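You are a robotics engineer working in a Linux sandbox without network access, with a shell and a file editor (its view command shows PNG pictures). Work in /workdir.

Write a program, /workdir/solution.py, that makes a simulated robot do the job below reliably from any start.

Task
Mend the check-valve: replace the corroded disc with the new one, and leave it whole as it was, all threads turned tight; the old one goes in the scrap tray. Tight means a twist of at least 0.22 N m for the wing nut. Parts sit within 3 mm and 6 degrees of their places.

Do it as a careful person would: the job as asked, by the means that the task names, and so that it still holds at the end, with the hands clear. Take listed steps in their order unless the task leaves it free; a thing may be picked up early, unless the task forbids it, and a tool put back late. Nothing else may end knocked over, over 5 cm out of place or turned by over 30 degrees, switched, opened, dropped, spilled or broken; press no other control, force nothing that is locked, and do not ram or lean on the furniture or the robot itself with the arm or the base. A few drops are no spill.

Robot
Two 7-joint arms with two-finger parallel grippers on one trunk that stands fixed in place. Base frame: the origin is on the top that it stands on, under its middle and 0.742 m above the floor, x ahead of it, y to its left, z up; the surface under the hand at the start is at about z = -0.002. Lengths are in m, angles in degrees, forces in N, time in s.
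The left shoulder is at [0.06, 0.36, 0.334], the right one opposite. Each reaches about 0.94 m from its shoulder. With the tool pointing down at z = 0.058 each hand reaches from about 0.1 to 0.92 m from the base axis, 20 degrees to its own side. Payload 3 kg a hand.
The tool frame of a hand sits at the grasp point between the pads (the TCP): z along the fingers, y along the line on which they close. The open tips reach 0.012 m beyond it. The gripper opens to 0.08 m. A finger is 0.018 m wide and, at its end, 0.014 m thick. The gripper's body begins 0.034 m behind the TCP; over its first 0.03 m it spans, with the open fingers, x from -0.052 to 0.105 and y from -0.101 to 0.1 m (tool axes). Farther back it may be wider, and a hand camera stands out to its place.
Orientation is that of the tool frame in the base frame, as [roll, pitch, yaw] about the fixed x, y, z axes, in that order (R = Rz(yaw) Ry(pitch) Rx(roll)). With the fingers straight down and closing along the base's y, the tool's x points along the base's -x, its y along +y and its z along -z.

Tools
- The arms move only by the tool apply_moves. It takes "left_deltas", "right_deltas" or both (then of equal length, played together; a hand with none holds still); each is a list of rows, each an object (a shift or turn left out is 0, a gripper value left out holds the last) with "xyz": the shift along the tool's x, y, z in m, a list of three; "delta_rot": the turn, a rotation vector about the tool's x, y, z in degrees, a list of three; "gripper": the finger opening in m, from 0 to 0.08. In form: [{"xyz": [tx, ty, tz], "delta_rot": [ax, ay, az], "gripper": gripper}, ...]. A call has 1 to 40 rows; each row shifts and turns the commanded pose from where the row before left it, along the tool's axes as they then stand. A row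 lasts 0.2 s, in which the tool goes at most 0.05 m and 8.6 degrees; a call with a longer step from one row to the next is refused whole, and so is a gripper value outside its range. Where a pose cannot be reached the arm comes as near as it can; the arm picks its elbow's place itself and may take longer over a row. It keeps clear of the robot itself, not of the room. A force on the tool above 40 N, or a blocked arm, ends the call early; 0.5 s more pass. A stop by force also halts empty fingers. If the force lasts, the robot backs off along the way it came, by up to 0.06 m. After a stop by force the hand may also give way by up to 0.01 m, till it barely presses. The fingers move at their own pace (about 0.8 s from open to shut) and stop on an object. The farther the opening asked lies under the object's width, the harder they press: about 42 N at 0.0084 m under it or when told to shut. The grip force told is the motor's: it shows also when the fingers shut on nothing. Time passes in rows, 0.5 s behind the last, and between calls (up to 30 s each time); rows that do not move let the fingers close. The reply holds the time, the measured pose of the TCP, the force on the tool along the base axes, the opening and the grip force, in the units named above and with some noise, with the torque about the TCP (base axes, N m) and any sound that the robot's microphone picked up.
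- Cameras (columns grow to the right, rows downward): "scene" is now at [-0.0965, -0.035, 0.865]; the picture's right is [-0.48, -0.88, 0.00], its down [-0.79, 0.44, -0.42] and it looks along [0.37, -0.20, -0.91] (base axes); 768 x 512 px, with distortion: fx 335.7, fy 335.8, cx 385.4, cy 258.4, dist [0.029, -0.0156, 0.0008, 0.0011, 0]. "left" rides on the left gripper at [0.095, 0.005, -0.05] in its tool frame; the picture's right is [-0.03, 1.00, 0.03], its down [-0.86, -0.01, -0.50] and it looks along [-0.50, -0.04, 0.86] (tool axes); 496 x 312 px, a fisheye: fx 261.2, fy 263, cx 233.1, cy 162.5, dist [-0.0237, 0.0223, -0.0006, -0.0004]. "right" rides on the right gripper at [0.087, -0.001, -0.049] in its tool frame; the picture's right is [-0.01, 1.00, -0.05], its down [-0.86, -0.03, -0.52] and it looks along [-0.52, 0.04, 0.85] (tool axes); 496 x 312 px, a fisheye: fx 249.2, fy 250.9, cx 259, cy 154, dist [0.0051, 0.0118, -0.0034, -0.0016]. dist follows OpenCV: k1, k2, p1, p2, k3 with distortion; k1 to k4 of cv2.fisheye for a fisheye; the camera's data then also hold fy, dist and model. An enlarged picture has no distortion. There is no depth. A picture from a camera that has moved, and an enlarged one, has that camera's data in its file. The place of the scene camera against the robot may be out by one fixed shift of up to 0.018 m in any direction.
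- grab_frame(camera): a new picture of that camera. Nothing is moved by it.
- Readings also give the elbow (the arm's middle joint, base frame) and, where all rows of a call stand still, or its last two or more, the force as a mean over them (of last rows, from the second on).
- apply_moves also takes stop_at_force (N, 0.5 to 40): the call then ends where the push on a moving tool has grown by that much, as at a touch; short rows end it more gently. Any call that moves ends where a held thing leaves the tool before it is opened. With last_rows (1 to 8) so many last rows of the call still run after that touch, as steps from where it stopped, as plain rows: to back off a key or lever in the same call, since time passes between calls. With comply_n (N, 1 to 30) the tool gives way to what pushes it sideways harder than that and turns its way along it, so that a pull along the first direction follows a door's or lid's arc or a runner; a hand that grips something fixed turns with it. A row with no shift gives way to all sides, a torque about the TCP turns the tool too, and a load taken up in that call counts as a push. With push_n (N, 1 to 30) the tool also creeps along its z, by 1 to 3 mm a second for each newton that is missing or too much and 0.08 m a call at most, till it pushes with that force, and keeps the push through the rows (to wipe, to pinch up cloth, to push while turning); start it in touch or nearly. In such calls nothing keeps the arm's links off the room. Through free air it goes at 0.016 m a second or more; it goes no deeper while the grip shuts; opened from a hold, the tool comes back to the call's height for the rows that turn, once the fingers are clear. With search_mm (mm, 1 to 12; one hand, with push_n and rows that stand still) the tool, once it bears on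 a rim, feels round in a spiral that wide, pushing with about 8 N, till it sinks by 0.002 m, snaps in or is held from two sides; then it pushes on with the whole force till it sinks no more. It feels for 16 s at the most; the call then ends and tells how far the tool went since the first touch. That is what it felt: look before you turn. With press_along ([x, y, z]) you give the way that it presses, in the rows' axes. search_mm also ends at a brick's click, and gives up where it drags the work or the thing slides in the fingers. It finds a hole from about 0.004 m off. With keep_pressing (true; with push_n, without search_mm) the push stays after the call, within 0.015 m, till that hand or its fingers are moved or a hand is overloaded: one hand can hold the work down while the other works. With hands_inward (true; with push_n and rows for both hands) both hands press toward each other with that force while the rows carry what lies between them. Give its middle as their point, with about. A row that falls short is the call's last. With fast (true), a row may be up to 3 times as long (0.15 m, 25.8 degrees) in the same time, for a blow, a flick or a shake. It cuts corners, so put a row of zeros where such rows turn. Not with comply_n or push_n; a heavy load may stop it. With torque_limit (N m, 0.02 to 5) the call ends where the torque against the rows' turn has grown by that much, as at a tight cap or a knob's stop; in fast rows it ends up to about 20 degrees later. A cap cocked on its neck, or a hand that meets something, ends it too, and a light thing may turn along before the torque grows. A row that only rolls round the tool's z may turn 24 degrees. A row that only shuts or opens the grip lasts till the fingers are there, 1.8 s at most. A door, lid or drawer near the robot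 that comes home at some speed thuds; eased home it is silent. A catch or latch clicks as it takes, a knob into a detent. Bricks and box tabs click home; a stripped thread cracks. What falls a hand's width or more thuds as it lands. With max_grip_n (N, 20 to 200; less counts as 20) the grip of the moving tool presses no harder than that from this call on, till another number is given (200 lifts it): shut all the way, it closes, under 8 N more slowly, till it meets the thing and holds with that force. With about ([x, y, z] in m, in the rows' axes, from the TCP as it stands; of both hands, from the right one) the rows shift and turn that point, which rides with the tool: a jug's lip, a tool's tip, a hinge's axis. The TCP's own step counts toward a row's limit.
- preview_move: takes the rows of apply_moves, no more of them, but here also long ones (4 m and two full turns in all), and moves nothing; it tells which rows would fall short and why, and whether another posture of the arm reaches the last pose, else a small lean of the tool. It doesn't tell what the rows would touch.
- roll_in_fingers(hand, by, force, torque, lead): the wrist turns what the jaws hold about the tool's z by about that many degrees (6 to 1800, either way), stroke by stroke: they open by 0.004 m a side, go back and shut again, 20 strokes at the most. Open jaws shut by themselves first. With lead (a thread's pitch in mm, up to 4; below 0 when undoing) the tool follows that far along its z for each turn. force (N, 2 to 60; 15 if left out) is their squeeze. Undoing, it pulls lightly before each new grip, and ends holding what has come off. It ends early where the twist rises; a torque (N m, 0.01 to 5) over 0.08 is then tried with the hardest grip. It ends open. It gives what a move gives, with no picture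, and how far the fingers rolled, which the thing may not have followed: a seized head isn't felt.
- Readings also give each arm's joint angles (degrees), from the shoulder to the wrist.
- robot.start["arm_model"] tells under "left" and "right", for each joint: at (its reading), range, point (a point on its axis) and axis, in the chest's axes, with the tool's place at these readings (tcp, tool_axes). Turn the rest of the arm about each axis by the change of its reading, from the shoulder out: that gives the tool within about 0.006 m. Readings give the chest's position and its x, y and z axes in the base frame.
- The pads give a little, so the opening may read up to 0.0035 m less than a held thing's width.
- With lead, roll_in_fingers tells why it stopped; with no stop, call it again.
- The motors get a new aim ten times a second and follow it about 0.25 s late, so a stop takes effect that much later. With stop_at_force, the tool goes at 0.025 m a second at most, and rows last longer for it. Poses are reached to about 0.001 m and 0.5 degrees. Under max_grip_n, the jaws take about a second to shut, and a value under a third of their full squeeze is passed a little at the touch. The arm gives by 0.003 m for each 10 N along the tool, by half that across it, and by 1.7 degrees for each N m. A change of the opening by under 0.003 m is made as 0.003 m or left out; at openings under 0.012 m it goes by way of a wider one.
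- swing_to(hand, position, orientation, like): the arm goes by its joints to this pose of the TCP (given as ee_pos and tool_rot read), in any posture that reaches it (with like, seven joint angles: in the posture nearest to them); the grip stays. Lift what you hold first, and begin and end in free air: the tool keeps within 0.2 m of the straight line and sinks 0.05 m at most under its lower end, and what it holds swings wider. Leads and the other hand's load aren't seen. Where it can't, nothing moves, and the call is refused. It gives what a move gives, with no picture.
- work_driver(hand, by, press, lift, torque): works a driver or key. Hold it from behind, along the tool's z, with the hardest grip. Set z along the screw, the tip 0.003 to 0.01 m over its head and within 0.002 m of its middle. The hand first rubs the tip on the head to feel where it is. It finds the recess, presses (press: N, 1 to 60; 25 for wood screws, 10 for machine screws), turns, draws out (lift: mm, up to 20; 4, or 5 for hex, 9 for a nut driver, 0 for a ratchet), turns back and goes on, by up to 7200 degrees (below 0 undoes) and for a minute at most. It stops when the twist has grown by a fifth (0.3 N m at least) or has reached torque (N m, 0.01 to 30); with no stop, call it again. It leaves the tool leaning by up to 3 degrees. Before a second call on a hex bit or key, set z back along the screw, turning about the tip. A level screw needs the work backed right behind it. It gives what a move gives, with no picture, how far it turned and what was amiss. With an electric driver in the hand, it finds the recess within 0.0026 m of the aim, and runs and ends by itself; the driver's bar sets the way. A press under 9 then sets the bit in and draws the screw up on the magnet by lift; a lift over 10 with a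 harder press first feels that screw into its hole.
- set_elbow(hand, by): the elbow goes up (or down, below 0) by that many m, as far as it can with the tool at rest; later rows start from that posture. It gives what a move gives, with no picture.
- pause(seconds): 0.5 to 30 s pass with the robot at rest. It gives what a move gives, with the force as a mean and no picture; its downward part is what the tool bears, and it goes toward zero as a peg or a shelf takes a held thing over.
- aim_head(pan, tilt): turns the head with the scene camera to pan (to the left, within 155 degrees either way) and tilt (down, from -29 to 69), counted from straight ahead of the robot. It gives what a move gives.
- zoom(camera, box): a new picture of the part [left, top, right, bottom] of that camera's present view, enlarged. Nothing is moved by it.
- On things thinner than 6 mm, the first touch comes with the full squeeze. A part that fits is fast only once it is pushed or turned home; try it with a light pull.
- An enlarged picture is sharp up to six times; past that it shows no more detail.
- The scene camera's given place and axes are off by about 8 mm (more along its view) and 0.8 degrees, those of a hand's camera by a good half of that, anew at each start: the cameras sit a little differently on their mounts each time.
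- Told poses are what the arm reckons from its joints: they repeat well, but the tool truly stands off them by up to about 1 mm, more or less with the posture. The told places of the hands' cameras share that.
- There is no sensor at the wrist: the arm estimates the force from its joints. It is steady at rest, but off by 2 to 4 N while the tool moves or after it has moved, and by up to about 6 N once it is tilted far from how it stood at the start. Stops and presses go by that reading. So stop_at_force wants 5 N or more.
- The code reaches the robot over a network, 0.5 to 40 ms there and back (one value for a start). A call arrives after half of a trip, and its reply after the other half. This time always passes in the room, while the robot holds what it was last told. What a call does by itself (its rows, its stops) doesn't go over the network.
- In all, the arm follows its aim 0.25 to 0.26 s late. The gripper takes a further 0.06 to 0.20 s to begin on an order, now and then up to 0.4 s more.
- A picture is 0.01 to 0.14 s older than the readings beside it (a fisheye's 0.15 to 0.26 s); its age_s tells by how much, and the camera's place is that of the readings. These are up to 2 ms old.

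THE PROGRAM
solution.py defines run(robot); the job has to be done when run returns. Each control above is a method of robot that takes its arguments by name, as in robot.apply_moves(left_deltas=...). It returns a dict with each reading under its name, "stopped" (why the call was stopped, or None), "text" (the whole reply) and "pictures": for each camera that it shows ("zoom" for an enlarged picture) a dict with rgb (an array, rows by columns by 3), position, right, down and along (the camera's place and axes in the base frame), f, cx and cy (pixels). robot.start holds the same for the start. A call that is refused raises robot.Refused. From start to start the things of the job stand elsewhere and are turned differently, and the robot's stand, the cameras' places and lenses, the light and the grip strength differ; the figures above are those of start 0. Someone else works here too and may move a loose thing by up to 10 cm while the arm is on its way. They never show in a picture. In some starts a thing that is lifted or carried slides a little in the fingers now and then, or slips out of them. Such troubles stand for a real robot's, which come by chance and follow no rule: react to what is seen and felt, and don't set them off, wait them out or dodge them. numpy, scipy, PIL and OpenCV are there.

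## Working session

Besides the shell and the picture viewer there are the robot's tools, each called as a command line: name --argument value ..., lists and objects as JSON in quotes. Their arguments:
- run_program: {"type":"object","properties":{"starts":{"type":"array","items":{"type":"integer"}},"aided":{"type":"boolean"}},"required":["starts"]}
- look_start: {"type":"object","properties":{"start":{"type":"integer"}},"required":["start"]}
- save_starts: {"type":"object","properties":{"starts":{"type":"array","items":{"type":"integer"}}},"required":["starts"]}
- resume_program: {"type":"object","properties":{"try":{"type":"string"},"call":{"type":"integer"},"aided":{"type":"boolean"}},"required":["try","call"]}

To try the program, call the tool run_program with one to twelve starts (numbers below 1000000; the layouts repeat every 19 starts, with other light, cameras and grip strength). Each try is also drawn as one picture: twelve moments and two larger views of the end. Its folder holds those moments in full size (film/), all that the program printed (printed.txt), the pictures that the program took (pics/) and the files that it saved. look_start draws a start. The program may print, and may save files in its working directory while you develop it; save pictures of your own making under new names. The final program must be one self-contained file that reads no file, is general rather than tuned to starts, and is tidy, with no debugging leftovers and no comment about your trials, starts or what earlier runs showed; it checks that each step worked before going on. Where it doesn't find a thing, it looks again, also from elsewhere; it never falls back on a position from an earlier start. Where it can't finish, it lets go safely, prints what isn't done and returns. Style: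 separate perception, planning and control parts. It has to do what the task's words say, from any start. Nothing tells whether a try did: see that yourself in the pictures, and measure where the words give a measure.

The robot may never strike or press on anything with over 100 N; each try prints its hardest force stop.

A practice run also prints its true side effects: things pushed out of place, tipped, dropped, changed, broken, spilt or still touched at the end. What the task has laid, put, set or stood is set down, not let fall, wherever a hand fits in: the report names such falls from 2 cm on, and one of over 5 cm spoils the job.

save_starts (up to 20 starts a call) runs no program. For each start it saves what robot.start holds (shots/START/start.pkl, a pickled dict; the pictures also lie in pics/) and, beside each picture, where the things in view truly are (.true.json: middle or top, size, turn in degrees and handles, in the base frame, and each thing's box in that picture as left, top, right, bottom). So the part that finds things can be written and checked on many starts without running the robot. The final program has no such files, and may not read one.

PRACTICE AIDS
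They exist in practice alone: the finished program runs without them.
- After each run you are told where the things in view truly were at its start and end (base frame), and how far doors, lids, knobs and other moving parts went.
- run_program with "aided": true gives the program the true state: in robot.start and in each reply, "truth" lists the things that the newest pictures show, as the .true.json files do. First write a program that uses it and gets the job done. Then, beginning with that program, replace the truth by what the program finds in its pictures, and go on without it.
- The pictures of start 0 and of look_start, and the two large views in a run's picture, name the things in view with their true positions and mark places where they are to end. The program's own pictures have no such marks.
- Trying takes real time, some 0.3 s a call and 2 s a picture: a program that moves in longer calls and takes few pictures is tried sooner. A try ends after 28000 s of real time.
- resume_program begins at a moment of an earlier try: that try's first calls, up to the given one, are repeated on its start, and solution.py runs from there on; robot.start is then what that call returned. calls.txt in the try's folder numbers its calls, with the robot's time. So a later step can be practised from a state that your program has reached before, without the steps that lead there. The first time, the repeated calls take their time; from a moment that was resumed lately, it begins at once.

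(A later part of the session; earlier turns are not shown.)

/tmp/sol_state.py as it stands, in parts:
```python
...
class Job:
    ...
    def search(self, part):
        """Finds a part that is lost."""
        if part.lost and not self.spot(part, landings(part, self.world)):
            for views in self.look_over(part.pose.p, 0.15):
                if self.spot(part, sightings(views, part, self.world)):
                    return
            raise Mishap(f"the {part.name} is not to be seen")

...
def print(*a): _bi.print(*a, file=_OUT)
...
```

```bash
cd /workdir && grep -n "torque grew" runs/042_start60/debug.txt runs/042_start64/debug.txt runs/041_start76/debug.txt | cut -c1-160; grep "twist 1" runs/042_start60/debug.txt | tail -8; sed -n '285,300p' runs/042_start60/calls.txt | cut -c1-200
cat > solution.py <<'E'
import numpy as np
def run(robot):
    s = robot.start
    side = 'left' if s['left_grip_force'] > 5 else 'right'
    p = np.array(s[side + '_ee_pos'])
    def nut(r):
        T = r.get('truth') or []
        T = T['things'] if isinstance(T, dict) else T
        c = [x for x in T if 'wing nut' in x['name']]
        if not c: return None
        x = min(c, key=lambda x: np.linalg.norm(np.array(x['centre']) - p))
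        return x['yaw'], x['centre'][2]
    print(side, s[side + '_grip_force'], s[side + '_torque'], s[side + '_tool_rot'])
    for i in range(14):
        r = robot.apply_moves(**{side + '_deltas': [{'delta_rot': [0, 0, 0.5]}, {}, {}]})
        print(i, 'torque', r[side + '_torque'][2], 'tool yaw', r[side + '_tool_rot'][2], 'nut', nut(r), r['stopped'])
        if abs(r[side + '_torque'][2]) > 0.9: break
    r = robot.apply_moves(**{side + '_deltas': [{'gripper': 0.035}, {}, {}]})
    print('open: torque', r[side + '_torque'][2], nut(r))
E
```

```text
runs/042_start60/debug.txt:131:   [288] apply_moves stopped in row 21 (left hand): the torque grew by the amount asked; is now the measured one
runs/042_start60/debug.txt:138:   [301] apply_moves stopped in row 14 (left hand): the torque grew by the amount asked; is now the measured one
runs/042_start60/debug.txt:143:   [308] apply_moves stopped in row 6 (left hand): the torque grew by the amount asked; is now the measured one
runs/042_start60/debug.txt:148:   [315] apply_moves stopped in row 6 (left hand): the torque grew by the amount asked; is now the measured one
runs/042_start64/debug.txt:127:   [274] apply_moves stopped in row 10 (left hand): the torque grew by the amount asked; is now the measured one
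runs/042_start64/debug.txt:132:   [281] apply_moves stopped in row 21 (left hand): the torque grew by the amount asked; is now the measured one
runs/042_start64/debug.txt:137:   [288] apply_moves stopped in row 8 (left hand): the torque grew by the amount asked; is now the measured one
runs/042_start64/debug.txt:142:   [295] apply_moves stopped in row 8 (left hand): the torque grew by the amount asked; is now the measured one
runs/041_start76/debug.txt:155:   [350] apply_moves stops so far: 1, the hardest at 40 N stopped in row 19 (left hand): the torque grew by the amount asked; is 
runs/041_start76/debug.txt:162:   [363] apply_moves stops so far: 1, the hardest at 40 N stopped in row 23 (left hand): the torque grew by the amount asked; is 
runs/041_start76/debug.txt:167:   [370] apply_moves stops so far: 1, the hardest at 40 N stopped in row 7 (left hand): the torque grew by the amount asked; is n
runs/041_start76/debug.txt:172:   [377] apply_moves stops so far: 1, the hardest at 40 N stopped in row 11 (left hand): the torque grew by the amount asked; is 
[272] 678s twist 1 90 dz 0.8 h 0.9 w 14.0 F [6.1 0.6 1.9] T 0.07 err [-1.7 -0.6 -0.1] yaw -20.3 tilt 0.0/0
[274] 689s twist 1 90 dz 0.8 h 0.3 w 14.0 F [ 5.8 -1.2 -0.1] T -0.04 err [-1.7 -0.6  0.2] yaw -22.0 tilt 0.0/0
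[281] 710s twist 1 90 dz 0.5 h 0.0 w 15.1 F [ 7.2 -2.1 -0.5] T -0.15 err [-1.7 -0.6  1. ] yaw -1.0 tilt 0.0/0
[288] 731s twist 1 34 dz 0.0 h 0.0 w 14.3 F [ 0.7 -2.5  1.3] T -0.15 err [-1.7 -0.6  1. ] yaw -24.6 tilt 0.0/0
[295] 751s twist 1 90 dz 0.4 h 0.0 w 14.0 F [0.4 1.8 1.8] T 0.15 err [-0.5 -0.2 -0. ] yaw -22.6 tilt 0.0/0
[301] 770s twist 1 -29 dz 0.0 h 0.0 w 14.0 F [ 1.5 -0.1  0.2] T 0.0 err [-0.5 -0.2 -0. ] yaw -22.7 tilt 0.0/0
[308] 781s twist 1 35 dz 0.0 h 0.0 w 14.3 F [ 1.3 -0.8  2.5] T 0.1 err [-1.7 -0.6  1. ] yaw -26.4 tilt 0.0/0
[315] 794s twist 1 -24 dz 0.0 h 0.0 w 14.0 F [ 1.8 -0.4  0.8] T 0.03 err [-0.5 -0.2 -0. ] yaw -22.8 tilt 0.0/0
285 721.5 s apply_moves
286 721.5 s zoom
287 725.0 s apply_moves
288 730.8 s apply_moves
289 731.9 s apply_moves
290 733.8 s apply_moves
291 733.8 s zoom
292 739.1 s apply_moves
293 739.2 s zoom
294 742.4 s apply_moves
295 751.1 s apply_moves
296 752.2 s apply_moves
297 754.1 s apply_moves
298 760.5 s apply_moves
299 760.5 s zoom
300 763.8 s apply_moves
```

resume_program --try "042_start60" --call 315 --aided true

```text
start 60: the program ran to its end; ended at 811 s after 15 calls; force stops 0; side effects: none; picture: runs/043_start60/film.png
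truly, at the start (base frame, m): new disc middle [0.387, -0.114, 0.026], turned -1.0 degrees; valve bonnet middle [0.319, -0.259, 0.08], turned -88.0 degrees; wing nut middle [0.318, -0.204, 0.082], turned 104.0 degrees; wing nut middle [0.321, -0.313, 0.08], turned -88.0 degrees; scrap tray top [0.274, -0.417, -0.005], turned -96.0 degrees; valve leaflet middle [0.542, -0.25, 0.116], turned -89.0 degrees; scrap tray middle [0.274, -0.417, 0.006], turned -96.0 degrees; clamping nut middle [0.243, -0.668, -0.001], turned -79.0 degrees; channel plate middle [0.435, -0.775, 0.007], turned -86.0 degrees
truly, at the end (base frame, m): new disc middle [0.319, -0.259, 0.053], turned 0.0 degrees; valve bonnet middle [0.319, -0.259, 0.08], turned -88.0 degrees; wing nut middle [0.318, -0.204, 0.081], turned -70.0 degrees; wing nut middle [0.321, -0.313, 0.08], turned -123.0 degrees; corroded disc middle [0.295, -0.418, 0.03], turned -74.0 degrees; scrap tray top [0.274, -0.417, -0.005], turned -96.0 degrees; valve leaflet middle [0.542, -0.25, 0.116], turned -89.0 degrees; scrap tray middle [0.274, -0.417, 0.006], turned -96.0 degrees; copper ring middle [0.214, 0.181, 0.01], turned -41.0 degrees; ring peg middle [0.214, 0.181, 0.002], turned -41.0 degrees
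left 42.5 [0.13, 0.25, 0.03] [179.8, 0.2, 93.0]
0 torque 0.23 tool yaw 92.7 nut (-64.0, 0.081) None
1 torque 0.21 tool yaw 92.4 nut (-64.0, 0.081) None
2 torque 0.26 tool yaw 91.9 nut (-65.0, 0.081) None
3 torque 0.25 tool yaw 91.4 nut (-66.0, 0.081) None
4 torque 0.25 tool yaw 90.8 nut (-66.0, 0.081) None
5 torque 0.24 tool yaw 90.3 nut (-67.0, 0.081) None
6 torque 0.25 tool yaw 89.9 nut (-67.0, 0.081) None
7 torque 0.25 tool yaw 89.4 nut (-67.0, 0.081) None
8 torque 0.26 tool yaw 89.0 nut (-68.0, 0.081) None
9 torque 0.25 tool yaw 88.5 nut (-68.0, 0.081) None
10 torque 0.26 tool yaw 87.9 nut (-69.0, 0.081) None
11 torque 0.25 tool yaw 87.6 nut (-69.0, 0.081) None
12 torque 0.27 tool yaw 86.6 nut (-70.0, 0.081) None
13 torque 0.2 tool yaw 86.1 nut (-70.0, 0.081) None
open: torque 0.09 (-70.0, 0.081)
```

```bash
cd /workdir && sed -n '120,152p' runs/042_start60/debug.txt | cut -c1-170
```

```text
[264] 645s twist 1 90 dz -0.0 h 3.4 w 14.9 F [ 7.1 -5.9  0.4] T 0.08 err [-1.7 -0.6  0.4] yaw -4.2 tilt 0.0/0
[266] 652s twist 1 90 dz 0.9 h 2.8 w 14.9 F [ 5.9 -0.6  1.5] T -0.14 err [-1.7 -0.6  0.7] yaw -5.3 tilt 0.0/0
[268] 660s twist 1 90 dz 0.7 h 2.2 w 14.9 F [ 6.9 -0.9  2. ] T -0.15 err [-1.7 -0.6  0.1] yaw -7.2 tilt 0.0/0
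[270] 667s twist 1 90 dz 0.8 h 1.5 w 14.9 F [ 6.9 -4.8  0.6] T -0.04 err [-1.7 -0.6  0.5] yaw -8.2 tilt 0.0/0
[272] 678s twist 1 90 dz 0.8 h 0.9 w 14.0 F [6.1 0.6 1.9] T 0.07 err [-1.7 -0.6 -0.1] yaw -20.3 tilt 0.0/0
[274] 689s twist 1 90 dz 0.8 h 0.3 w 14.0 F [ 5.8 -1.2 -0.1] T -0.04 err [-1.7 -0.6  0.2] yaw -22.0 tilt 0.0/0
[277] 693s stud h 0.02 (was 0.28) yaw 86 dyaw 21 sup 0.81 err [-1.4  0.  -0. ] yaw -0.7 tilt 0.0/0 #55
[277] 693s == tighten wing nut left
[279] 700s stud h 0.54 (was 0.02) yaw 86 dyaw 0 sup 0.83 err [-1.6 -0.5  0.5] yaw -0.6 tilt 0.0/0 #56
[281] 710s twist 1 90 dz 0.5 h 0.0 w 15.1 F [ 7.2 -2.1 -0.5] T -0.15 err [-1.7 -0.6  1. ] yaw -1.0 tilt 0.0/0
[286] 722s stud h -0.07 (was 0.00) yaw 66 dyaw 1 sup 0.80 err [-1.6 -0.4  0.9] yaw -0.0 tilt 0.0/0 #57
   [288] apply_moves stopped in row 21 (left hand): the torque grew by the amount asked; is now the measured one
[288] 731s twist 1 34 dz 0.0 h 0.0 w 14.3 F [ 0.7 -2.5  1.3] T -0.15 err [-1.7 -0.6  1. ] yaw -24.6 tilt 0.0/0
[291] 734s stud h -1.05 (was 0.00) yaw -34 dyaw 24 sup 0.81 err [-1.8 -0.5 -0.1] yaw -0.1 tilt 0.0/0 #58
[291] 734s == tighten wing nut left
[293] 739s stud h 0.48 (was 1.57) yaw 69 dyaw 0 sup 0.84 err [-0.5 -0.2 -0.6] yaw -0.1 tilt 0.0/0 #59
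[295] 751s twist 1 90 dz 0.4 h 0.0 w 14.0 F [0.4 1.8 1.8] T 0.15 err [-0.5 -0.2 -0. ] yaw -22.6 tilt 0.0/0
[299] 760s stud h -0.05 (was 0.00) yaw -89 dyaw 22 sup 0.85 err [-0.5 -0.3 -0.1] yaw -0.3 tilt 0.0/0 #60
   [301] apply_moves stopped in row 14 (left hand): the torque grew by the amount asked; is now the measured one
[301] 770s twist 1 -29 dz 0.0 h 0.0 w 14.0 F [ 1.5 -0.1  0.2] T 0.0 err [-0.5 -0.2 -0. ] yaw -22.7 tilt 0.0/0
[304] 772s stud h -0.13 (was 0.00) yaw 30 dyaw 22 sup 0.85 err [-1.1 -0.3 -0.2] yaw -0.2 tilt 0.0/0 #61
[304] 772s == tighten wing nut left
[306] 776s stud h -1.04 (was -1.05) yaw -34 dyaw 0 sup 0.79 err [-1.4 -0.8 -0.1] yaw 0.0 tilt 0.0/0 #62
   [308] apply_moves stopped in row 6 (left hand): the torque grew by the amount asked; is now the measured one
[308] 781s twist 1 35 dz 0.0 h 0.0 w 14.3 F [ 1.3 -0.8  2.5] T 0.1 err [-1.7 -0.6  1. ] yaw -26.4 tilt 0.0/0
[311] 784s stud h -1.13 (was 0.00) yaw -34 dyaw 26 sup 0.78 err [-1.7 -0.6 -0.2] yaw -0.1 tilt 0.0/0 #63
[311] 784s == tighten wing nut left
[313] 789s stud h -0.10 (was -0.13) yaw 30 dyaw 0 sup 0.78 err [-0.7 -0.3 -0.1] yaw -0.2 tilt 0.0/0 #64
   [315] apply_moves stopped in row 6 (left hand): the torque grew by the amount asked; is now the measured one
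[315] 794s twist 1 -24 dz 0.0 h 0.0 w 14.0 F [ 1.8 -0.4  0.8] T 0.03 err [-0.5 -0.2 -0. ] yaw -22.8 tilt 0.0/0
[318] 797s stud h -0.13 (was 0.00) yaw 25 dyaw 22 sup 0.84 err [-1.3 -0.3 -0.2] yaw -0.5 tilt 0.0/0 #65
The valve has its new disc and is closed tight; the corroded disc is in the scrap tray.
[318] 797s == free_hand  left
```

```bash
cd /workdir && cat > solution.py <<'E'
import numpy as np
def run(robot):
    s = robot.start
    side = 'left' if s['left_grip_force'] > 5 else 'right'
    p = np.array(s[side + '_ee_pos'])
    def nut(r):
        T = r.get('truth') or []
        T = T['things'] if isinstance(T, dict) else T
        c = [x for x in T if 'wing nut' in x['name']]
        if not c: return None
        x = min(c, key=lambda x: np.linalg.norm(np.array(x['centre']) - p))
        return x['yaw'], x['centre'][2]
    def show(tag, r):
        print(tag, 'T', r[side + '_torque'][2], 'yaw', r[side + '_tool_rot'][2], 'w', r[side + '_gripper_width'], 'nut', nut(r), r['stopped'] or '', [l for l in r['text'].split('\n') if 'hear' in l] or '')
    T = s.get('truth'); T = T['things'] if isinstance(T, dict) else T
    print([x for x in T if 'wing nut' in x['name']][:1], s['truth'].keys() if isinstance(s['truth'], dict) else '')
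    for i in range(32):
        r = robot.apply_moves(**{side + '_deltas': [{'delta_rot': [0, 0, 1]}] * 4 + [{}, {}]})
        show(i, r)
        if i % 8 == 3: show('pause', robot.pause(seconds=5))
        if abs(r[side + '_torque'][2]) > 2: break
    show('open', robot.apply_moves(**{side + '_deltas': [{'gripper': 0.05}, {}, {}]}))
    for i in range(2): show('free', robot.apply_moves(**{side + '_deltas': [{'delta_rot': [0, 0, 1]}] * 4 + [{}, {}]}))
    for i in range(2): show('free back', robot.apply_moves(**{side + '_deltas': [{'delta_rot': [0, 0, -1]}] * 4 + [{}, {}]}))
E
```

```text
(no output)
```

resume_program --try "042_start60" --call 315 --aided true

```text
start 60: the program ran to its end; ended at 880 s after 41 calls; force stops 0; side effects: none; picture: runs/044_start60/film.png
truly, at the start (base frame, m): new disc middle [0.387, -0.114, 0.026], turned -1.0 degrees; valve bonnet middle [0.319, -0.259, 0.08], turned -88.0 degrees; wing nut middle [0.318, -0.204, 0.082], turned 104.0 degrees; wing nut middle [0.321, -0.313, 0.08], turned -88.0 degrees; scrap tray top [0.274, -0.417, -0.005], turned -96.0 degrees; valve leaflet middle [0.542, -0.25, 0.116], turned -89.0 degrees; scrap tray middle [0.274, -0.417, 0.006], turned -96.0 degrees; clamping nut middle [0.243, -0.668, -0.001], turned -79.0 degrees; channel plate middle [0.435, -0.775, 0.007], turned -86.0 degrees
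truly, at the end (base frame, m): valve bonnet middle [0.32, -0.259, 0.079], turned -89.0 degrees; wing nut middle [0.318, -0.204, 0.08], turned 176.0 degrees; corroded disc middle [0.295, -0.418, 0.03], turned -74.0 degrees; scrap tray top [0.274, -0.417, -0.005], turned -96.0 degrees; valve leaflet middle [0.542, -0.25, 0.116], turned -89.0 degrees; scrap tray middle [0.274, -0.417, 0.006], turned -96.0 degrees; copper ring middle [0.214, 0.181, 0.01], turned -41.0 degrees; ring peg middle [0.214, 0.181, 0.002], turned -41.0 degrees
[{'name': 'wing nut', 'centre': [0.318, -0.204, 0.081], 'size': [0.034, 0.016, 0.022], 'yaw': -64.0, 'tilt': 0, 'foot_top_z': [0.07, 0.092]}] 
0 T 0.12 yaw 89.4 w 0.014 nut (-66.0, 0.081)  
1 T 0.08 yaw 85.5 w 0.0143 nut (-70.0, 0.081)  
2 T -0.03 yaw 81.2 w 0.0143 nut (-74.0, 0.081)  
3 T -0.05 yaw 77.5 w 0.0143 nut (-78.0, 0.081)  
pause T -0.09 yaw 77.4 w 0.0143 nut (-78.0, 0.081)  
4 T 0.16 yaw 73.3 w 0.0143 nut (-82.0, 0.081)  
5 T 0.2 yaw 69.4 w 0.0143 nut (-85.0, 0.081)  
6 T 0.15 yaw 65.5 w 0.0143 nut (-89.0, 0.081)  
7 T 0.0 yaw 61.4 w 0.0143 nut (-93.0, 0.081)  
8 T -0.01 yaw 57.4 w 0.0143 nut (-97.0, 0.081)  
9 T 0.24 yaw 53.3 w 0.0143 nut (-101.0, 0.081)  
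10 T 0.32 yaw 49.6 w 0.0143 nut (-105.0, 0.081)  
11 T 0.22 yaw 45.6 w 0.0143 nut (-108.0, 0.081)  
pause T 0.12 yaw 45.4 w 0.0143 nut (-109.0, 0.081)  
12 T 0.07 yaw 41.2 w 0.0143 nut (-113.0, 0.081)  
13 T 0.02 yaw 37.5 w 0.0143 nut (-116.0, 0.081)  
14 T 0.43 yaw 33.6 w 0.0143 nut (-120.0, 0.081)  
15 T 0.29 yaw 29.8 w 0.0143 nut (-124.0, 0.081)  
16 T 0.31 yaw 25.8 w 0.0143 nut (-128.0, 0.081)  
17 T 0.36 yaw 21.4 w 0.0143 nut (-132.0, 0.081)  
18 T 0.25 yaw 17.6 w 0.0143 nut (-136.0, 0.081)  
19 T 0.31 yaw 13.6 w 0.0143 nut (-139.0, 0.081)  
pause T 0.19 yaw 13.3 w 0.0143 nut (-140.0, 0.081)  
20 T 0.34 yaw 9.7 w 0.0143 nut (-143.0, 0.081)  
21 T 0.27 yaw 5.6 w 0.0143 nut (-147.0, 0.081)  
22 T 0.28 yaw 1.6 w 0.0143 nut (-151.0, 0.081)  
23 T 0.16 yaw -2.2 w 0.0143 nut (-154.0, 0.081)  
24 T 0.3 yaw -6.3 w 0.0143 nut (-158.0, 0.081)  
25 T 0.3 yaw -10.4 w 0.0143 nut (-162.0, 0.081)  
26 T 0.26 yaw -14.1 w 0.0146 nut (-165.0, 0.081)  
27 T 0.11 yaw -18.0 w 0.0146 nut (-168.0, 0.081)  
pause T -0.02 yaw -18.3 w 0.0143 nut (-169.0, 0.081)  
28 T 0.26 yaw -22.0 w 0.0146 nut (-173.0, 0.081)  
29 T 0.37 yaw -26.0 w 0.0146 nut (-176.0, 0.081)  
30 T 0.38 yaw -30.1 w 0.0146 nut (180.0, 0.081)  
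31 T 0.28 yaw -33.9 w 0.0146 nut (176.0, 0.08)  
open T -0.16 yaw -33.6 w 0.0505 nut (176.0, 0.08)  
free T -0.12 yaw -39.0 w 0.0505 nut (176.0, 0.08)  
free T -0.09 yaw -42.7 w 0.0505 nut (176.0, 0.08)  
free back T -0.18 yaw -39.0 w 0.0505 nut (176.0, 0.08)  
free back T -0.07 yaw -35.2 w 0.0505 nut (176.0, 0.08)
```

```bash
cd /workdir && cat > dev/phead.py <<'E'
import numpy as np
class P:
    def __init__(s, robot):
        s.robot = robot; st = robot.start
        s.side = 'left' if st['left_ee_pos'][2] < st['right_ee_pos'][2] else 'right'
        s.p = np.array(st[s.side + '_ee_pos'])
    def nut(s, r):
        T = r.get('truth') or []
        c = [x for x in T if 'wing nut' in x['name']]
        if not c: return None
        x = min(c, key=lambda x: np.linalg.norm(np.array(x['centre']) - s.p))
        return x['yaw'], x['centre'][2]
    def show(s, tag, r):
        d = s.side
        print(tag, 'T', r[d + '_torque'][2], 'Fz', r[d + '_ft_force'][2], 'yaw', r[d + '_tool_rot'][2], 'w', r[d + '_gripper_width'], 'nut', s.nut(r), (r['stopped'] or '')[:18], [l for l in r['text'].split('\n') if 'hear' in l] or '')
        return r
    def mv(s, rows, **k):
        return s.robot.apply_moves(**{s.side + '_deltas': rows}, **k)
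    def roll(s, step, n, **k):
        return s.mv([{'delta_rot': [0, 0, step]}] * n, **k)
E
cat dev/phead.py - > solution.py <<'E'
def run(robot):
    p = P(robot)
    for step, lim in ((1, .2), (1, .3), (1, .4), (1, .5), (1, .6), (7, .6), (7, .6), (7, .8), (3, .8)):
        p.show(f'grip {step} {lim}', p.roll(step, 20 if step < 3 else 5, torque_limit=lim))
    p.mv([{'gripper': 0.04}, {}, {'xyz': [0, 0, -0.04]}])
    sg = -1
    for lim in (.05, .05, .1, .1, .15, .15, .2, .2, .3, .3, .4, .4):
        p.show(f'free {sg} {lim}', p.roll(7 * sg, 15, torque_limit=lim)); sg = -sg
E
```

```text
(no output)
```

resume_program --try "042_start60" --call 315 --aided true

```text
start 60: the program ran to its end; ended at 851 s after 22 calls; force stops 0; side effects: none; picture: runs/045_start60/film.png
truly, at the start (base frame, m): new disc middle [0.387, -0.114, 0.026], turned -1.0 degrees; valve bonnet middle [0.319, -0.259, 0.08], turned -88.0 degrees; wing nut middle [0.318, -0.204, 0.082], turned 104.0 degrees; wing nut middle [0.321, -0.313, 0.08], turned -88.0 degrees; scrap tray top [0.274, -0.417, -0.005], turned -96.0 degrees; valve leaflet middle [0.542, -0.25, 0.116], turned -89.0 degrees; scrap tray middle [0.274, -0.417, 0.006], turned -96.0 degrees; clamping nut middle [0.243, -0.668, -0.001], turned -79.0 degrees; channel plate middle [0.435, -0.775, 0.007], turned -86.0 degrees
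truly, at the end (base frame, m): valve bonnet middle [0.32, -0.259, 0.079], turned -89.0 degrees; wing nut middle [0.318, -0.204, 0.08], turned 153.0 degrees; wing nut middle [0.321, -0.313, 0.08], turned -123.0 degrees; corroded disc middle [0.295, -0.418, 0.03], turned -74.0 degrees; scrap tray top [0.274, -0.417, -0.005], turned -96.0 degrees; valve leaflet middle [0.542, -0.25, 0.116], turned -89.0 degrees; scrap tray middle [0.274, -0.417, 0.006], turned -96.0 degrees; copper ring middle [0.214, 0.181, 0.01], turned -41.0 degrees; ring peg middle [0.214, 0.181, 0.002], turned -41.0 degrees
grip 1 0.2 T 0.06 Fz 0.0 yaw 92.5 w 0.014 nut (-64.0, 0.081) stopped in row 3 ( 
grip 1 0.3 T 0.14 Fz -0.1 yaw 90.4 w 0.014 nut (-65.0, 0.081) stopped in row 4 ( 
grip 1 0.4 T 0.25 Fz 1.5 yaw 71.2 w 0.0143 nut (-84.0, 0.081)  
grip 1 0.5 T 0.41 Fz 2.1 yaw 51.1 w 0.0143 nut (-103.0, 0.081)  
grip 1 0.6 T 0.21 Fz 1.5 yaw 30.9 w 0.0143 nut (-123.0, 0.081)  
grip 7 0.6 T 0.26 Fz 2.9 yaw -3.7 w 0.0143 nut (-157.0, 0.081)  
grip 7 0.6 T 0.57 Fz 2.4 yaw -38.4 w 0.0146 nut (170.0, 0.08)  
grip 7 0.8 T 0.8 Fz 0.9 yaw -59.9 w 0.0157 nut (153.0, 0.08) stopped in row 5 ( 
grip 3 0.8 T 0.84 Fz 0.3 yaw -60.7 w 0.0159 nut (153.0, 0.08) stopped in row 3 ( 
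free -1 0.05 T -0.05 Fz 1.2 yaw -60.9 w 0.0397 nut (153.0, 0.08) stopped in row 2 ( 
free 1 0.05 T 0.07 Fz -1.1 yaw -62.9 w 0.0397 nut (153.0, 0.08) stopped in row 2 ( 
free -1 0.1 T -0.07 Fz -0.3 yaw -59.8 w 0.0397 nut (153.0, 0.08) stopped in row 2 ( 
free 1 0.1 T -0.13 Fz 1.1 yaw -73.7 w 0.0397 nut (153.0, 0.08) stopped in row 4 ( 
free -1 0.15 T -0.21 Fz 0.7 yaw 31.2 w 0.0397 nut (153.0, 0.08)  
free 1 0.15 T -0.08 Fz 0.5 yaw 21.6 w 0.0397 nut (153.0, 0.08) stopped in row 3 ( 
free -1 0.2 T 0.05 Fz -0.3 yaw 126.6 w 0.0397 nut (153.0, 0.08)  
free 1 0.2 T 0.0 Fz -0.2 yaw 21.5 w 0.0397 nut (153.0, 0.08)  
free -1 0.3 T -0.03 Fz 0.8 yaw 126.7 w 0.0397 nut (153.0, 0.08)  
free 1 0.3 T -0.19 Fz 0.1 yaw 21.4 w 0.0397 nut (153.0, 0.08)  
free -1 0.4 T -0.07 Fz 0.7 yaw 126.4 w 0.0397 nut (153.0, 0.08)  
free 1 0.4 T -0.09 Fz 0.5 yaw 21.5 w 0.0397 nut (153.0, 0.08)
```

```bash
cd /workdir && cat > /tmp/h.py <<'E'
import glob,re
for d in sorted(glob.glob('runs/03[89]_*')+glob.glob('runs/04[12]_*')):
    L=open(d+'/debug.txt').read().split('\n')
    out=[];sec=None
    for l in L:
        m=re.search(r'== (\w+) .* (left|right)',l)
        if m:
            sec=m.group(1); n=0
            if sec in('take_off','tighten'): out.append('|'+sec[:2]+m.group(2)[0])
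        m=re.search(r'stud h (\S+) .* yaw (\S+) dyaw (\S+)',l)
        if m and (sec=='tighten' or sec=='take_off' and n==0):
            out.append(f'{float(m.group(1)):.1f}@{m.group(2)}'); n+=1
        m=re.search(r'stopped in row (\d+).*torque',l)
        if m and sec=='tighten': out.append('!'+m.group(1))
    print(d[5:8],d[14:],' '.join(out))
E
python3 /tmp/h.py
```

```text
038 42 |tal 0.7@52 |tal -0.6@-0 |tir 0.2@44 -0.5@59 !13 -0.5@19 |tir 0.7@72 0.5@-79 !17 -0.1@24 |til -0.8@19 !7 -0.3@19 |tir -0.4@23 !14 -0.7@-27
038 45 |tal 1.2@-85 |tal 1.6@54 |til 0.7@63 0.7@67 -0.3@67 !26 -0.2@-69 |til 0.3@72 !16 0.2@4 |til -0.3@-69 !8 -0.9@-72 |til 0.2@4 !9 0.3@-14
038 46 |tal 0.0@0 |tal 2.1@72 |til 0.2@71 -0.1@68 !17 -0.1@-9 |til 0.7@76 0.2@-82 !13 0.2@60 |til 0.0@-9 !7 0.2@-9 |til 0.4@61 !7 0.5@60
038 52 |tal 0.7@-76 |tal 1.3@57 |til 0.5@68 0.1@69 -0.4@69 !10 -0.7@43 |til 0.8@75 0.1@-83 !29 -0.2@-53 |til -0.3@43 !7 -0.7@43 |til 0.2@-53 !7 0.1@-53
038 53 |tal 1.5@59 |tal 2.7@11 |til 0.3@87 -0.3@66 !20 -0.2@-30 |til 0.6@70 0.2@-80 !15 0.0@46 |til 0.0@-30 !8 0.0@-30 |til 0.0@46 !7 -0.2@46
038 55 |tal 0.2@-0 |tal 0.3@-0 |til 0.9@74 0.4@74 0.0@74 !13 -0.3@28 |til 0.7@80 0.3@-78 !30 0.6@-52 |til -0.1@28 !8 -0.1@28 |til -0.3@-51 !7 -0.2@-51
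039 47 |tal -0.1@0 |tal 2.0@87 |til 0.9@68 0.4@68 -0.2@68 !16 0.1@3 |til 1.2@76 0.4@-77 !11 0.2@76 |til -0.3@3 !7 0.1@2 |til 0.5@76 !7 0.2@76
039 48 |tal -0.2@-0 |tal 1.0@77 |til 0.2@72 -0.2@73 !14 -0.1@22 |til 0.4@79 -0.1@-72 !9 0.4@88 |til -0.1@22 !8 -0.0@21 |til -0.4@88 !7 -0.1@85
039 49 |tal -0.4@-0 |tal 1.1@59 |til 0.7@71 0.3@74 -0.9@74 !12 -0.3@33 |til 0.8@65 0.0@-77 !14 -0.3@48 |til 0.1@34 !7 -0.1@33 |til 0.0@48 !14 -0.3@-2
039 50 |tal 0.1@-0 |tal -0.1@-83 |til 0.8@60 0.0@63 !20 -0.2@-29 |til 0.5@65 0.3@-87 !13 0.1@58 |til -0.5@-29 !7 -0.5@-30 |til 0.1@59 !7 -0.0@58
039 57 |tal 0.3@-0 |tal -0.1@0
039 58 |tal -0.2@0 |tal -0.2@-0
039 59 |tal 2.4@78 |tal 2.3@55 |til 1.1@83 0.5@63 !18 0.0@-21 |til 1.1@65 0.6@90 !31 0.2@-82 |til 0.4@-21 !8 0.5@-21 |til -0.3@-82 !9 0.2@83
039 60 |tal 1.0@12 |tal -1.3@0 |til 0.6@67 -0.4@65 !22 -1.0@-46 |til 0.8@70 0.2@-89 -0.4@-85 !13 -0.5@48 |til -1.1@-45 !8 -1.0@-46 |til -0.3@48 !14 -0.5@-7
039 62 |tal 2.6@-41 |tal 2.4@-78 |til 1.2@68 0.8@66 !18 0.0@-17 |til 0.7@74 0.4@-87 !31 0.5@-76 |til 0.7@-17 !7 -0.1@-17 |til -0.7@-77 !7 -0.3@-78
039 63 |tal 2.1@-84 |tal 2.5@45 |til 0.9@62 0.1@61 -0.2@76 !11 -0.1@44 |til 1.3@67 0.8@90 !27 -0.2@-45 |til -0.4@44 !8 -0.0@43 |til -0.0@-45 !8 -0.5@-45
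041 57 |tal 0.2@-0 |tal 0.2@-0 |til 0.7@56 -0.1@63 !15 -0.0@3 |til 0.8@63 0.3@-83 !8 0.1@86 |til 0.1@4 !7 0.1@3 |til 0.2@87 !9 0.2@67
041 58 |tal -0.4@0 |tal -0.1@0 |til 1.1@77 0.5@74 -0.1@74 !25 -0.7@-53 |til 0.6@79 0.4@-75 -0.6@-69 !9 -0.1@-88 |til -0.6@-52 !7 -0.2@-53 |til -0.4@-88 !11 -0.3@64
041 60 |tal 0.8@12 |tal -1.1@0 |til 1.5@65 1.0@65 0.1@65 -0.2@65 -0.9@-88 !11 -1.4@63 |til 0.9@69 !23 1.5@-52 |til -1.1@64 !7 -1.2@62 |til 1.2@-52 -0.3@-82 !20 0.0@-2
041 70 |tal 0.2@-0 |tal -0.2@0 |til -0.0@67 -0.4@70 !26 -0.2@-68 |til 0.8@77 0.1@-78 !15 0.1@42 |til -0.8@-67 !8 -0.6@-68 |til 0.2@42 !8 0.1@30
041 71 |tal 0.9@-76 |tal 1.3@57 |til 0.9@68 0.6@69 -0.3@70 !13 -0.5@18 |til 0.8@73 0.3@74 !26 -0.0@-65 |til -0.2@18 !7 -0.3@18 |til -0.2@-65 !8 -0.1@-78
041 73 |tal 1.9@-34 |tal -0.8@-1 |tir 0.1@34 -0.2@37 !12 -0.4@2 |tir 0.4@58 -0.4@89 !8 -0.4@81 |tir -0.2@2 !7 -0.2@2 |tir -0.2@81 !8 -0.4@71
041 75 |tal 1.9@14 |tal 0.5@60 |til 0.1@68 -0.2@69 !12 -0.0@33 |til 0.5@73 0.1@-75 !8 -0.2@-86 |til -0.2@33 !7 -0.0@33 |til -0.1@-86 !9 -0.1@79
041 76 |tal -0.5@0 |tal -0.2@0 |til 0.8@61 -0.1@63 !19 -0.1@-27 |til 1.1@67 0.4@-90 !23 0.6@-25 |til 0.2@-27 !7 0.0@-27 |til 0.4@-25 !11 0.5@-55
042 60 |tal 1.1@12 |tal -1.1@0 |til 0.5@86 -0.1@66 !21 -1.1@-34 |til 0.5@69 -0.1@-89 !14 -0.1@30 |til -1.0@-34 !6 -1.1@-34 |til -0.1@30 !6 -0.1@25
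042 61 |tal 0.6@52 |tal -0.7@1 |tir 0.9@63 0.5@41 -0.2@62 !11 0.1@27 |tir 0.9@74 -0.2@-81 !30 -0.3@-58 |til 0.1@27 !8 -0.1@27 |tir -0.4@-58 !8 -0.7@-58
042 64 |tal 1.1@-85 |tal 1.7@54 |til 0.7@63 0.3@67 -0.3@-81 !10 -0.1@79 |til 0.5@73 !21 -0.2@-30 |til -0.4@79 !8 -0.3@79 |til 0.2@-29 !8 -0.1@-37
```

```bash
cd /workdir && cat dev/phead.py - > solution.py <<'E'
def run(robot):
    p = P(robot)
    for k in range(6):
        r = p.show(f'run {k}', p.roll(7, 4, torque_limit=1.0))
        if r['stopped']: break
    for k in range(24):
        r = p.show(f'step {k}', p.mv([{'delta_rot': [0, 0, 1.5]}, {}]))
        if 'crack' in r['text']: break
    p.show('open', p.mv([{'gripper': 0.05}, {}]))
E
```

```text
(no output)
```

resume_program --try "042_start60" --call 315 --aided true

```text
start 60: the program ran to its end; ended at 827 s after 31 calls; force stops 0; side effects: none; picture: runs/046_start60/film.png
truly, at the start (base frame, m): new disc middle [0.387, -0.114, 0.026], turned -1.0 degrees; valve bonnet middle [0.319, -0.259, 0.08], turned -88.0 degrees; wing nut middle [0.318, -0.204, 0.082], turned 104.0 degrees; wing nut middle [0.321, -0.313, 0.08], turned -88.0 degrees; scrap tray top [0.274, -0.417, -0.005], turned -96.0 degrees; valve leaflet middle [0.542, -0.25, 0.116], turned -89.0 degrees; scrap tray middle [0.274, -0.417, 0.006], turned -96.0 degrees; clamping nut middle [0.243, -0.668, -0.001], turned -79.0 degrees; channel plate middle [0.435, -0.775, 0.007], turned -86.0 degrees
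truly, at the end (base frame, m): valve bonnet middle [0.319, -0.259, 0.079], turned -88.0 degrees; wing nut middle [0.318, -0.204, 0.08], turned 153.0 degrees; wing nut middle [0.321, -0.313, 0.08], turned -123.0 degrees; corroded disc middle [0.295, -0.418, 0.03], turned -74.0 degrees; scrap tray top [0.274, -0.417, -0.005], turned -96.0 degrees; valve leaflet middle [0.542, -0.25, 0.116], turned -89.0 degrees; scrap tray middle [0.274, -0.417, 0.006], turned -96.0 degrees; copper ring middle [0.214, 0.181, 0.01], turned -41.0 degrees; ring peg middle [0.214, 0.181, 0.002], turned -41.0 degrees
run 0 T 0.02 Fz 0.8 yaw 65.5 w 0.0143 nut (-90.0, 0.081)  
run 1 T 0.34 Fz 2.1 yaw 37.5 w 0.0143 nut (-117.0, 0.081)  
run 2 T 0.37 Fz 3.2 yaw 9.8 w 0.0143 nut (-144.0, 0.081)  
run 3 T 0.48 Fz 3.3 yaw -18.0 w 0.0143 nut (-171.0, 0.081)  
run 4 T 0.72 Fz 2.7 yaw -46.0 w 0.0149 nut (164.0, 0.08)  
run 5 T 1.04 Fz 0.8 yaw -63.1 w 0.017 nut (153.0, 0.08) stopped in row 4 ( 
step 0 T 1.61 Fz 1.2 yaw -64.1 w 0.0173 nut (153.0, 0.08)  
step 1 T 1.57 Fz 2.1 yaw -65.2 w 0.0178 nut (153.0, 0.08)  
step 2 T 1.71 Fz 2.4 yaw -66.5 w 0.0186 nut (153.0, 0.08)  
step 3 T 1.89 Fz 1.0 yaw -67.7 w 0.0192 nut (153.0, 0.08)  
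step 4 T 2.08 Fz 0.6 yaw -69.0 w 0.02 nut (153.0, 0.08)  
step 5 T 2.24 Fz 0.0 yaw -70.1 w 0.0208 nut (153.0, 0.08)  
step 6 T 1.21 Fz -0.6 yaw -74.0 w 0.0224 nut (153.0, 0.08)  
step 7 T 1.09 Fz 0.1 yaw -75.8 w 0.0227 nut (153.0, 0.08)  
step 8 T 1.01 Fz 1.6 yaw -77.1 w 0.0232 nut (153.0, 0.08)  
step 9 T 1.13 Fz 1.5 yaw -78.6 w 0.0235 nut (153.0, 0.08)  
step 10 T 1.02 Fz -2.9 yaw -80.1 w 0.0238 nut (153.0, 0.08)  
step 11 T 1.13 Fz -3.3 yaw -80.7 w 0.024 nut (153.0, 0.08)  
step 12 T 1.76 Fz -2.8 yaw -81.0 w 0.024 nut (153.0, 0.08)  
step 13 T 3.17 Fz -11.4 yaw -81.5 w 0.0243 nut (153.0, 0.08)  
step 14 T 3.24 Fz 0.5 yaw -82.0 w 0.0246 nut (153.0, 0.08)  
step 15 T 3.63 Fz -0.5 yaw -82.7 w 0.0251 nut (153.0, 0.08)  
step 16 T 1.32 Fz -5.8 yaw -85.8 w 0.0265 nut (153.0, 0.08)  
step 17 T 1.57 Fz -8.7 yaw -90.1 w 0.0273 nut (153.0, 0.08)  
step 18 T 1.09 Fz -4.4 yaw -91.4 w 0.0273 nut (153.0, 0.08)  
step 19 T 1.58 Fz -8.4 yaw -93.1 w 0.0275 nut (153.0, 0.08)  
step 20 T 1.53 Fz -9.9 yaw -94.5 w 0.0275 nut (153.0, 0.08)  
step 21 T 1.27 Fz -6.6 yaw -96.0 w 0.0278 nut (153.0, 0.08)  
step 22 T 1.26 Fz -5.8 yaw -97.7 w 0.0278 nut (153.0, 0.08)  
step 23 T 1.05 Fz -5.9 yaw -99.2 w 0.0281 nut (153.0, 0.08)  
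open T -0.01 Fz -0.1 yaw -98.3 w 0.0494 nut (153.0, 0.08)
```

```bash
cd /workdir && grep -n -A4 "== take_off" runs/042_start60/debug.txt | cut -c1-150; cat dev/phead.py - > solution.py <<'E'
def run(robot):
    p = P(robot)
    p.show('start', p.mv([{}]))
    for k in range(16):
        r = p.show(f'on {k}', p.roll(5, 2, torque_limit=1.0))
        if r['stopped'] or r[p.side + '_torque'][2] > 1: break
    for k in range(20):
        r = p.show(f'off {k}', p.roll(-5, 2))
    p.show('open', p.mv([{'gripper': 0.05}, {}]))
E
```

```text
8:[34] 70s == take_off wing nut left
9-[38] 90s stud h 1.12 (was 0.00) yaw 12 dyaw 12 sup 0.83 err [-1.1 -0.2  0.1] yaw -0.9 tilt 0.0/0 #16
10-[40] 99s twist -1 -90 dz -0.9 h 1.9 w 15.1 F [ 0.3 -6.3 -2.3] T -0.22 err [-0.5 -0.2 -0.1] yaw -0.2 tilt 0.0/0
11-[45] 110s stud h 2.84 (was 1.94) yaw 69 dyaw 0 sup 0.82 err [-0.4  0.1  0.8] yaw -0.1 tilt 0.0/0 #17
12-[47] 115s twist -1 -90 dz -0.0 h 3.5 w 15.1 F [0.2 0.1 1.2] T -0.24 err [-0.5 -0.2  0.4] yaw -0.5 tilt 0.0/0
--
29:[82] 195s == take_off wing nut left
30-[84] 200s stud h -1.07 (was 0.00) yaw 0 dyaw 0 sup 0.77 err [-1.2 -0.6 -0.1] yaw -0.8 tilt 0.0/0 #22
31-[86] 205s twist -1 -89 dz -0.9 h 0.0 w 15.1 F [ 2.  -1.5  0.7] T 0.05 err [-1.7 -0.6  1. ] yaw -0.5 tilt 0.0/0
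32-[91] 215s stud h -1.28 (was 0.00) yaw 65 dyaw 0 sup 0.84 err [-1.3  0.1 -0.3] yaw -0.1 tilt 0.0/0 #23
33-[93] 221s twist -1 -90 dz -0.4 h 0.0 w 15.1 F [ 5.5 -7.5  0.3] T -0.09 err [-1.7 -0.6 -0. ] yaw -1.1 tilt 0.0/0
```

resume_program --try "042_start60" --call 287 --aided true

```text
start 60: the program ran to its end; ended at 760 s after 38 calls; force stops 0; side effects: nv bonnet is still touched; picture: runs/047_start60/film.png
truly, at the start (base frame, m): new disc middle [0.387, -0.114, 0.026], turned -1.0 degrees; valve bonnet middle [0.319, -0.259, 0.08], turned -88.0 degrees; wing nut middle [0.318, -0.204, 0.082], turned 104.0 degrees; wing nut middle [0.321, -0.313, 0.08], turned -88.0 degrees; scrap tray top [0.274, -0.417, -0.005], turned -96.0 degrees; valve leaflet middle [0.542, -0.25, 0.116], turned -89.0 degrees; scrap tray middle [0.274, -0.417, 0.006], turned -96.0 degrees; clamping nut middle [0.243, -0.668, -0.001], turned -79.0 degrees; channel plate middle [0.435, -0.775, 0.007], turned -86.0 degrees
truly, at the end (base frame, m): new disc middle [0.319, -0.259, 0.053], turned 0.0 degrees; valve bonnet middle [0.319, -0.258, 0.079], turned -88.0 degrees; wing nut middle [0.318, -0.204, 0.082], turned 160.0 degrees; wing nut middle [0.321, -0.313, 0.08], turned -12.0 degrees; scrap tray top [0.274, -0.417, -0.005], turned -96.0 degrees; scrap tray middle [0.274, -0.417, 0.006], turned -96.0 degrees; valve leaflet middle [0.542, -0.25, 0.116], turned -89.0 degrees
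start T -0.08 Fz 1.6 yaw 156.7 w 0.0151 nut (-23.0, 0.08)  
on 0 T -0.09 Fz 1.0 yaw 147.1 w 0.0151 nut (-32.0, 0.08)  
on 1 T -0.02 Fz -0.2 yaw 137.0 w 0.0151 nut (-42.0, 0.08)  
on 2 T -0.22 Fz -0.1 yaw 127.0 w 0.0151 nut (-52.0, 0.08)  
on 3 T -0.05 Fz 1.4 yaw 116.9 w 0.0151 nut (-62.0, 0.08)  
on 4 T -0.13 Fz 1.6 yaw 106.8 w 0.0151 nut (-72.0, 0.08)  
on 5 T -0.04 Fz 0.8 yaw 97.0 w 0.0151 nut (-82.0, 0.08)  
on 6 T 0.13 Fz 1.6 yaw 87.3 w 0.0151 nut (-92.0, 0.08)  
on 7 T 0.18 Fz 0.1 yaw 77.1 w 0.0146 nut (-92.0, 0.08)  
on 8 T 0.07 Fz 0.3 yaw 67.2 w 0.0143 nut (-93.0, 0.08)  
on 9 T 0.18 Fz 1.2 yaw 57.4 w 0.014 nut (-99.0, 0.08)  
on 10 T 0.22 Fz 1.3 yaw 47.4 w 0.0143 nut (-106.0, 0.08)  
on 11 T 0.25 Fz 0.5 yaw 37.6 w 0.0143 nut (-114.0, 0.08)  
on 12 T 0.41 Fz -0.3 yaw 27.7 w 0.0143 nut (-123.0, 0.08)  
on 13 T 0.63 Fz -0.7 yaw 18.0 w 0.0146 nut (-131.0, 0.08)  
on 14 T 0.87 Fz -0.1 yaw 8.3 w 0.0149 nut (-141.0, 0.08)  
on 15 T 0.96 Fz 1.6 yaw -1.5 w 0.0149 nut (-150.0, 0.08)  
off 0 T -0.19 Fz 0.3 yaw 6.8 w 0.0143 nut (-150.0, 0.08)  
off 1 T -0.24 Fz 0.3 yaw 16.5 w 0.0146 nut (-149.0, 0.08)  
off 2 T -0.23 Fz 0.5 yaw 26.6 w 0.0149 nut (-149.0, 0.08)  
off 3 T -0.04 Fz -0.7 yaw 36.9 w 0.0149 nut (-148.0, 0.08)  
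off 4 T -0.04 Fz 1.0 yaw 46.8 w 0.0143 nut (-148.0, 0.08)  
off 5 T -0.12 Fz 0.2 yaw 56.4 w 0.0143 nut (-148.0, 0.08)  
off 6 T -0.52 Fz 0.4 yaw 65.9 w 0.0149 nut (-146.0, 0.08)  
off 7 T -0.48 Fz 1.3 yaw 76.3 w 0.0149 nut (-135.0, 0.08)  
off 8 T -0.32 Fz 0.4 yaw 86.3 w 0.0149 nut (-125.0, 0.08)  
off 9 T -0.22 Fz -0.4 yaw 96.7 w 0.0146 nut (-114.0, 0.08)  
off 10 T -0.25 Fz 1.3 yaw 106.5 w 0.0146 nut (-104.0, 0.08)  
off 11 T -0.19 Fz 0.3 yaw 116.6 w 0.0146 nut (-94.0, 0.08)  
off 12 T -0.1 Fz 0.0 yaw 126.7 w 0.0146 nut (-83.0, 0.08)  
off 13 T -0.14 Fz 0.3 yaw 136.9 w 0.0143 nut (-72.0, 0.08)  
off 14 T 0.13 Fz 0.4 yaw 146.9 w 0.0143 nut (-62.0, 0.08)  
off 15 T -0.1 Fz 0.4 yaw 157.1 w 0.0143 nut (-52.0, 0.08)  
off 16 T 0.11 Fz 0.7 yaw 166.9 w 0.0143 nut (-42.0, 0.08)  
off 17 T -0.08 Fz 0.1 yaw 176.9 w 0.0143 nut (-32.0, 0.08)  
off 18 T -0.11 Fz 0.5 yaw -173.1 w 0.0143 nut (-22.0, 0.08)  
off 19 T 0.05 Fz 0.4 yaw -163.1 w 0.0143 nut (-12.0, 0.08)  
open T 0.07 Fz 3.5 yaw -163.2 w 0.0497 nut (-12.0, 0.08)
```

```bash
cd /workdir && cat dev/phead.py - > solution.py <<'E'
def run(robot):
    p = P(robot)
    p.show('start', p.mv([{}]))
    if robot.start['clock'] > 500: p.show('ff', p.roll(5, 22))
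    for k in range(22):
        r = p.show(f'on {k}', p.roll(4, 2))
        if r[p.side + '_gripper_width'] > 0.021 or 'crack' in r['text']: break
    p.show('open', p.mv([{'gripper': 0.04}, {}]))
E
```

```text
(no output)
```

resume_program --try "042_start60" --call 287 --aided true

```text
start 60: the program ran to its end; ended at 747 s after 20 calls; force stops 0; side effects: none; picture: runs/048_start60/film.png
truly, at the start (base frame, m): new disc middle [0.387, -0.114, 0.026], turned -1.0 degrees; valve bonnet middle [0.319, -0.259, 0.08], turned -88.0 degrees; wing nut middle [0.318, -0.204, 0.082], turned 104.0 degrees; wing nut middle [0.321, -0.313, 0.08], turned -88.0 degrees; scrap tray top [0.274, -0.417, -0.005], turned -96.0 degrees; valve leaflet middle [0.542, -0.25, 0.116], turned -89.0 degrees; scrap tray middle [0.274, -0.417, 0.006], turned -96.0 degrees; clamping nut middle [0.243, -0.668, -0.001], turned -79.0 degrees; channel plate middle [0.435, -0.775, 0.007], turned -86.0 degrees
truly, at the end (base frame, m): valve bonnet middle [0.319, -0.26, 0.08], turned -88.0 degrees; wing nut middle [0.318, -0.204, 0.082], turned 161.0 degrees; wing nut middle [0.321, -0.313, 0.08], turned 137.0 degrees; corroded disc middle [0.295, -0.418, 0.03], turned -74.0 degrees; scrap tray top [0.274, -0.417, -0.005], turned -96.0 degrees; scrap tray middle [0.274, -0.417, 0.006], turned -96.0 degrees; valve leaflet middle [0.542, -0.25, 0.116], turned -89.0 degrees; clamping nut middle [0.243, -0.668, -0.001], turned -79.0 degrees; clamping nut middle [0.165, -0.677, -0.001], turned -59.0 degrees
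start T -0.08 Fz 1.6 yaw 156.7 w 0.0151 nut (-23.0, 0.08)  
ff T 0.28 Fz 1.9 yaw 47.4 w 0.0143 nut (-106.0, 0.08)  
on 0 T 0.48 Fz 0.8 yaw 39.4 w 0.0143 nut (-112.0, 0.08)  
on 1 T 0.3 Fz 0.6 yaw 31.6 w 0.0143 nut (-119.0, 0.08)  
on 2 T 0.39 Fz 1.4 yaw 23.7 w 0.0146 nut (-126.0, 0.08)  
on 3 T 0.55 Fz 0.8 yaw 16.1 w 0.0146 nut (-133.0, 0.08)  
on 4 T 0.65 Fz -0.2 yaw 8.1 w 0.0149 nut (-141.0, 0.08)  
on 5 T 0.68 Fz 0.8 yaw 0.4 w 0.0151 nut (-148.0, 0.08)  
on 6 T 0.93 Fz 0.5 yaw -7.4 w 0.0151 nut (-155.0, 0.08)  
on 7 T 1.0 Fz 0.7 yaw -15.1 w 0.0151 nut (-163.0, 0.08)  
on 8 T 1.07 Fz 1.0 yaw -23.0 w 0.0154 nut (-170.0, 0.08)  
on 9 T 1.43 Fz -1.2 yaw -30.6 w 0.0154 nut (-177.0, 0.08)  
on 10 T 1.58 Fz 0.1 yaw -38.4 w 0.0157 nut (175.0, 0.08)  
on 11 T 1.62 Fz -0.1 yaw -46.1 w 0.0175 nut (171.0, 0.08)  
on 12 T 1.54 Fz 0.9 yaw -53.6 w 0.0184 nut (165.0, 0.08)  
on 13 T 1.73 Fz 1.6 yaw -62.0 w 0.0194 nut (159.0, 0.08)  
on 14 T 1.88 Fz 0.0 yaw -69.5 w 0.0197 nut (152.0, 0.08)  
on 15 T 2.0 Fz 1.1 yaw -77.1 w 0.0203 nut (145.0, 0.08)  
on 16 T 2.18 Fz 0.8 yaw -85.2 w 0.0211 nut (138.0, 0.08)  
open T -0.07 Fz 0.0 yaw -89.0 w 0.0402 nut (137.0, 0.08)
```

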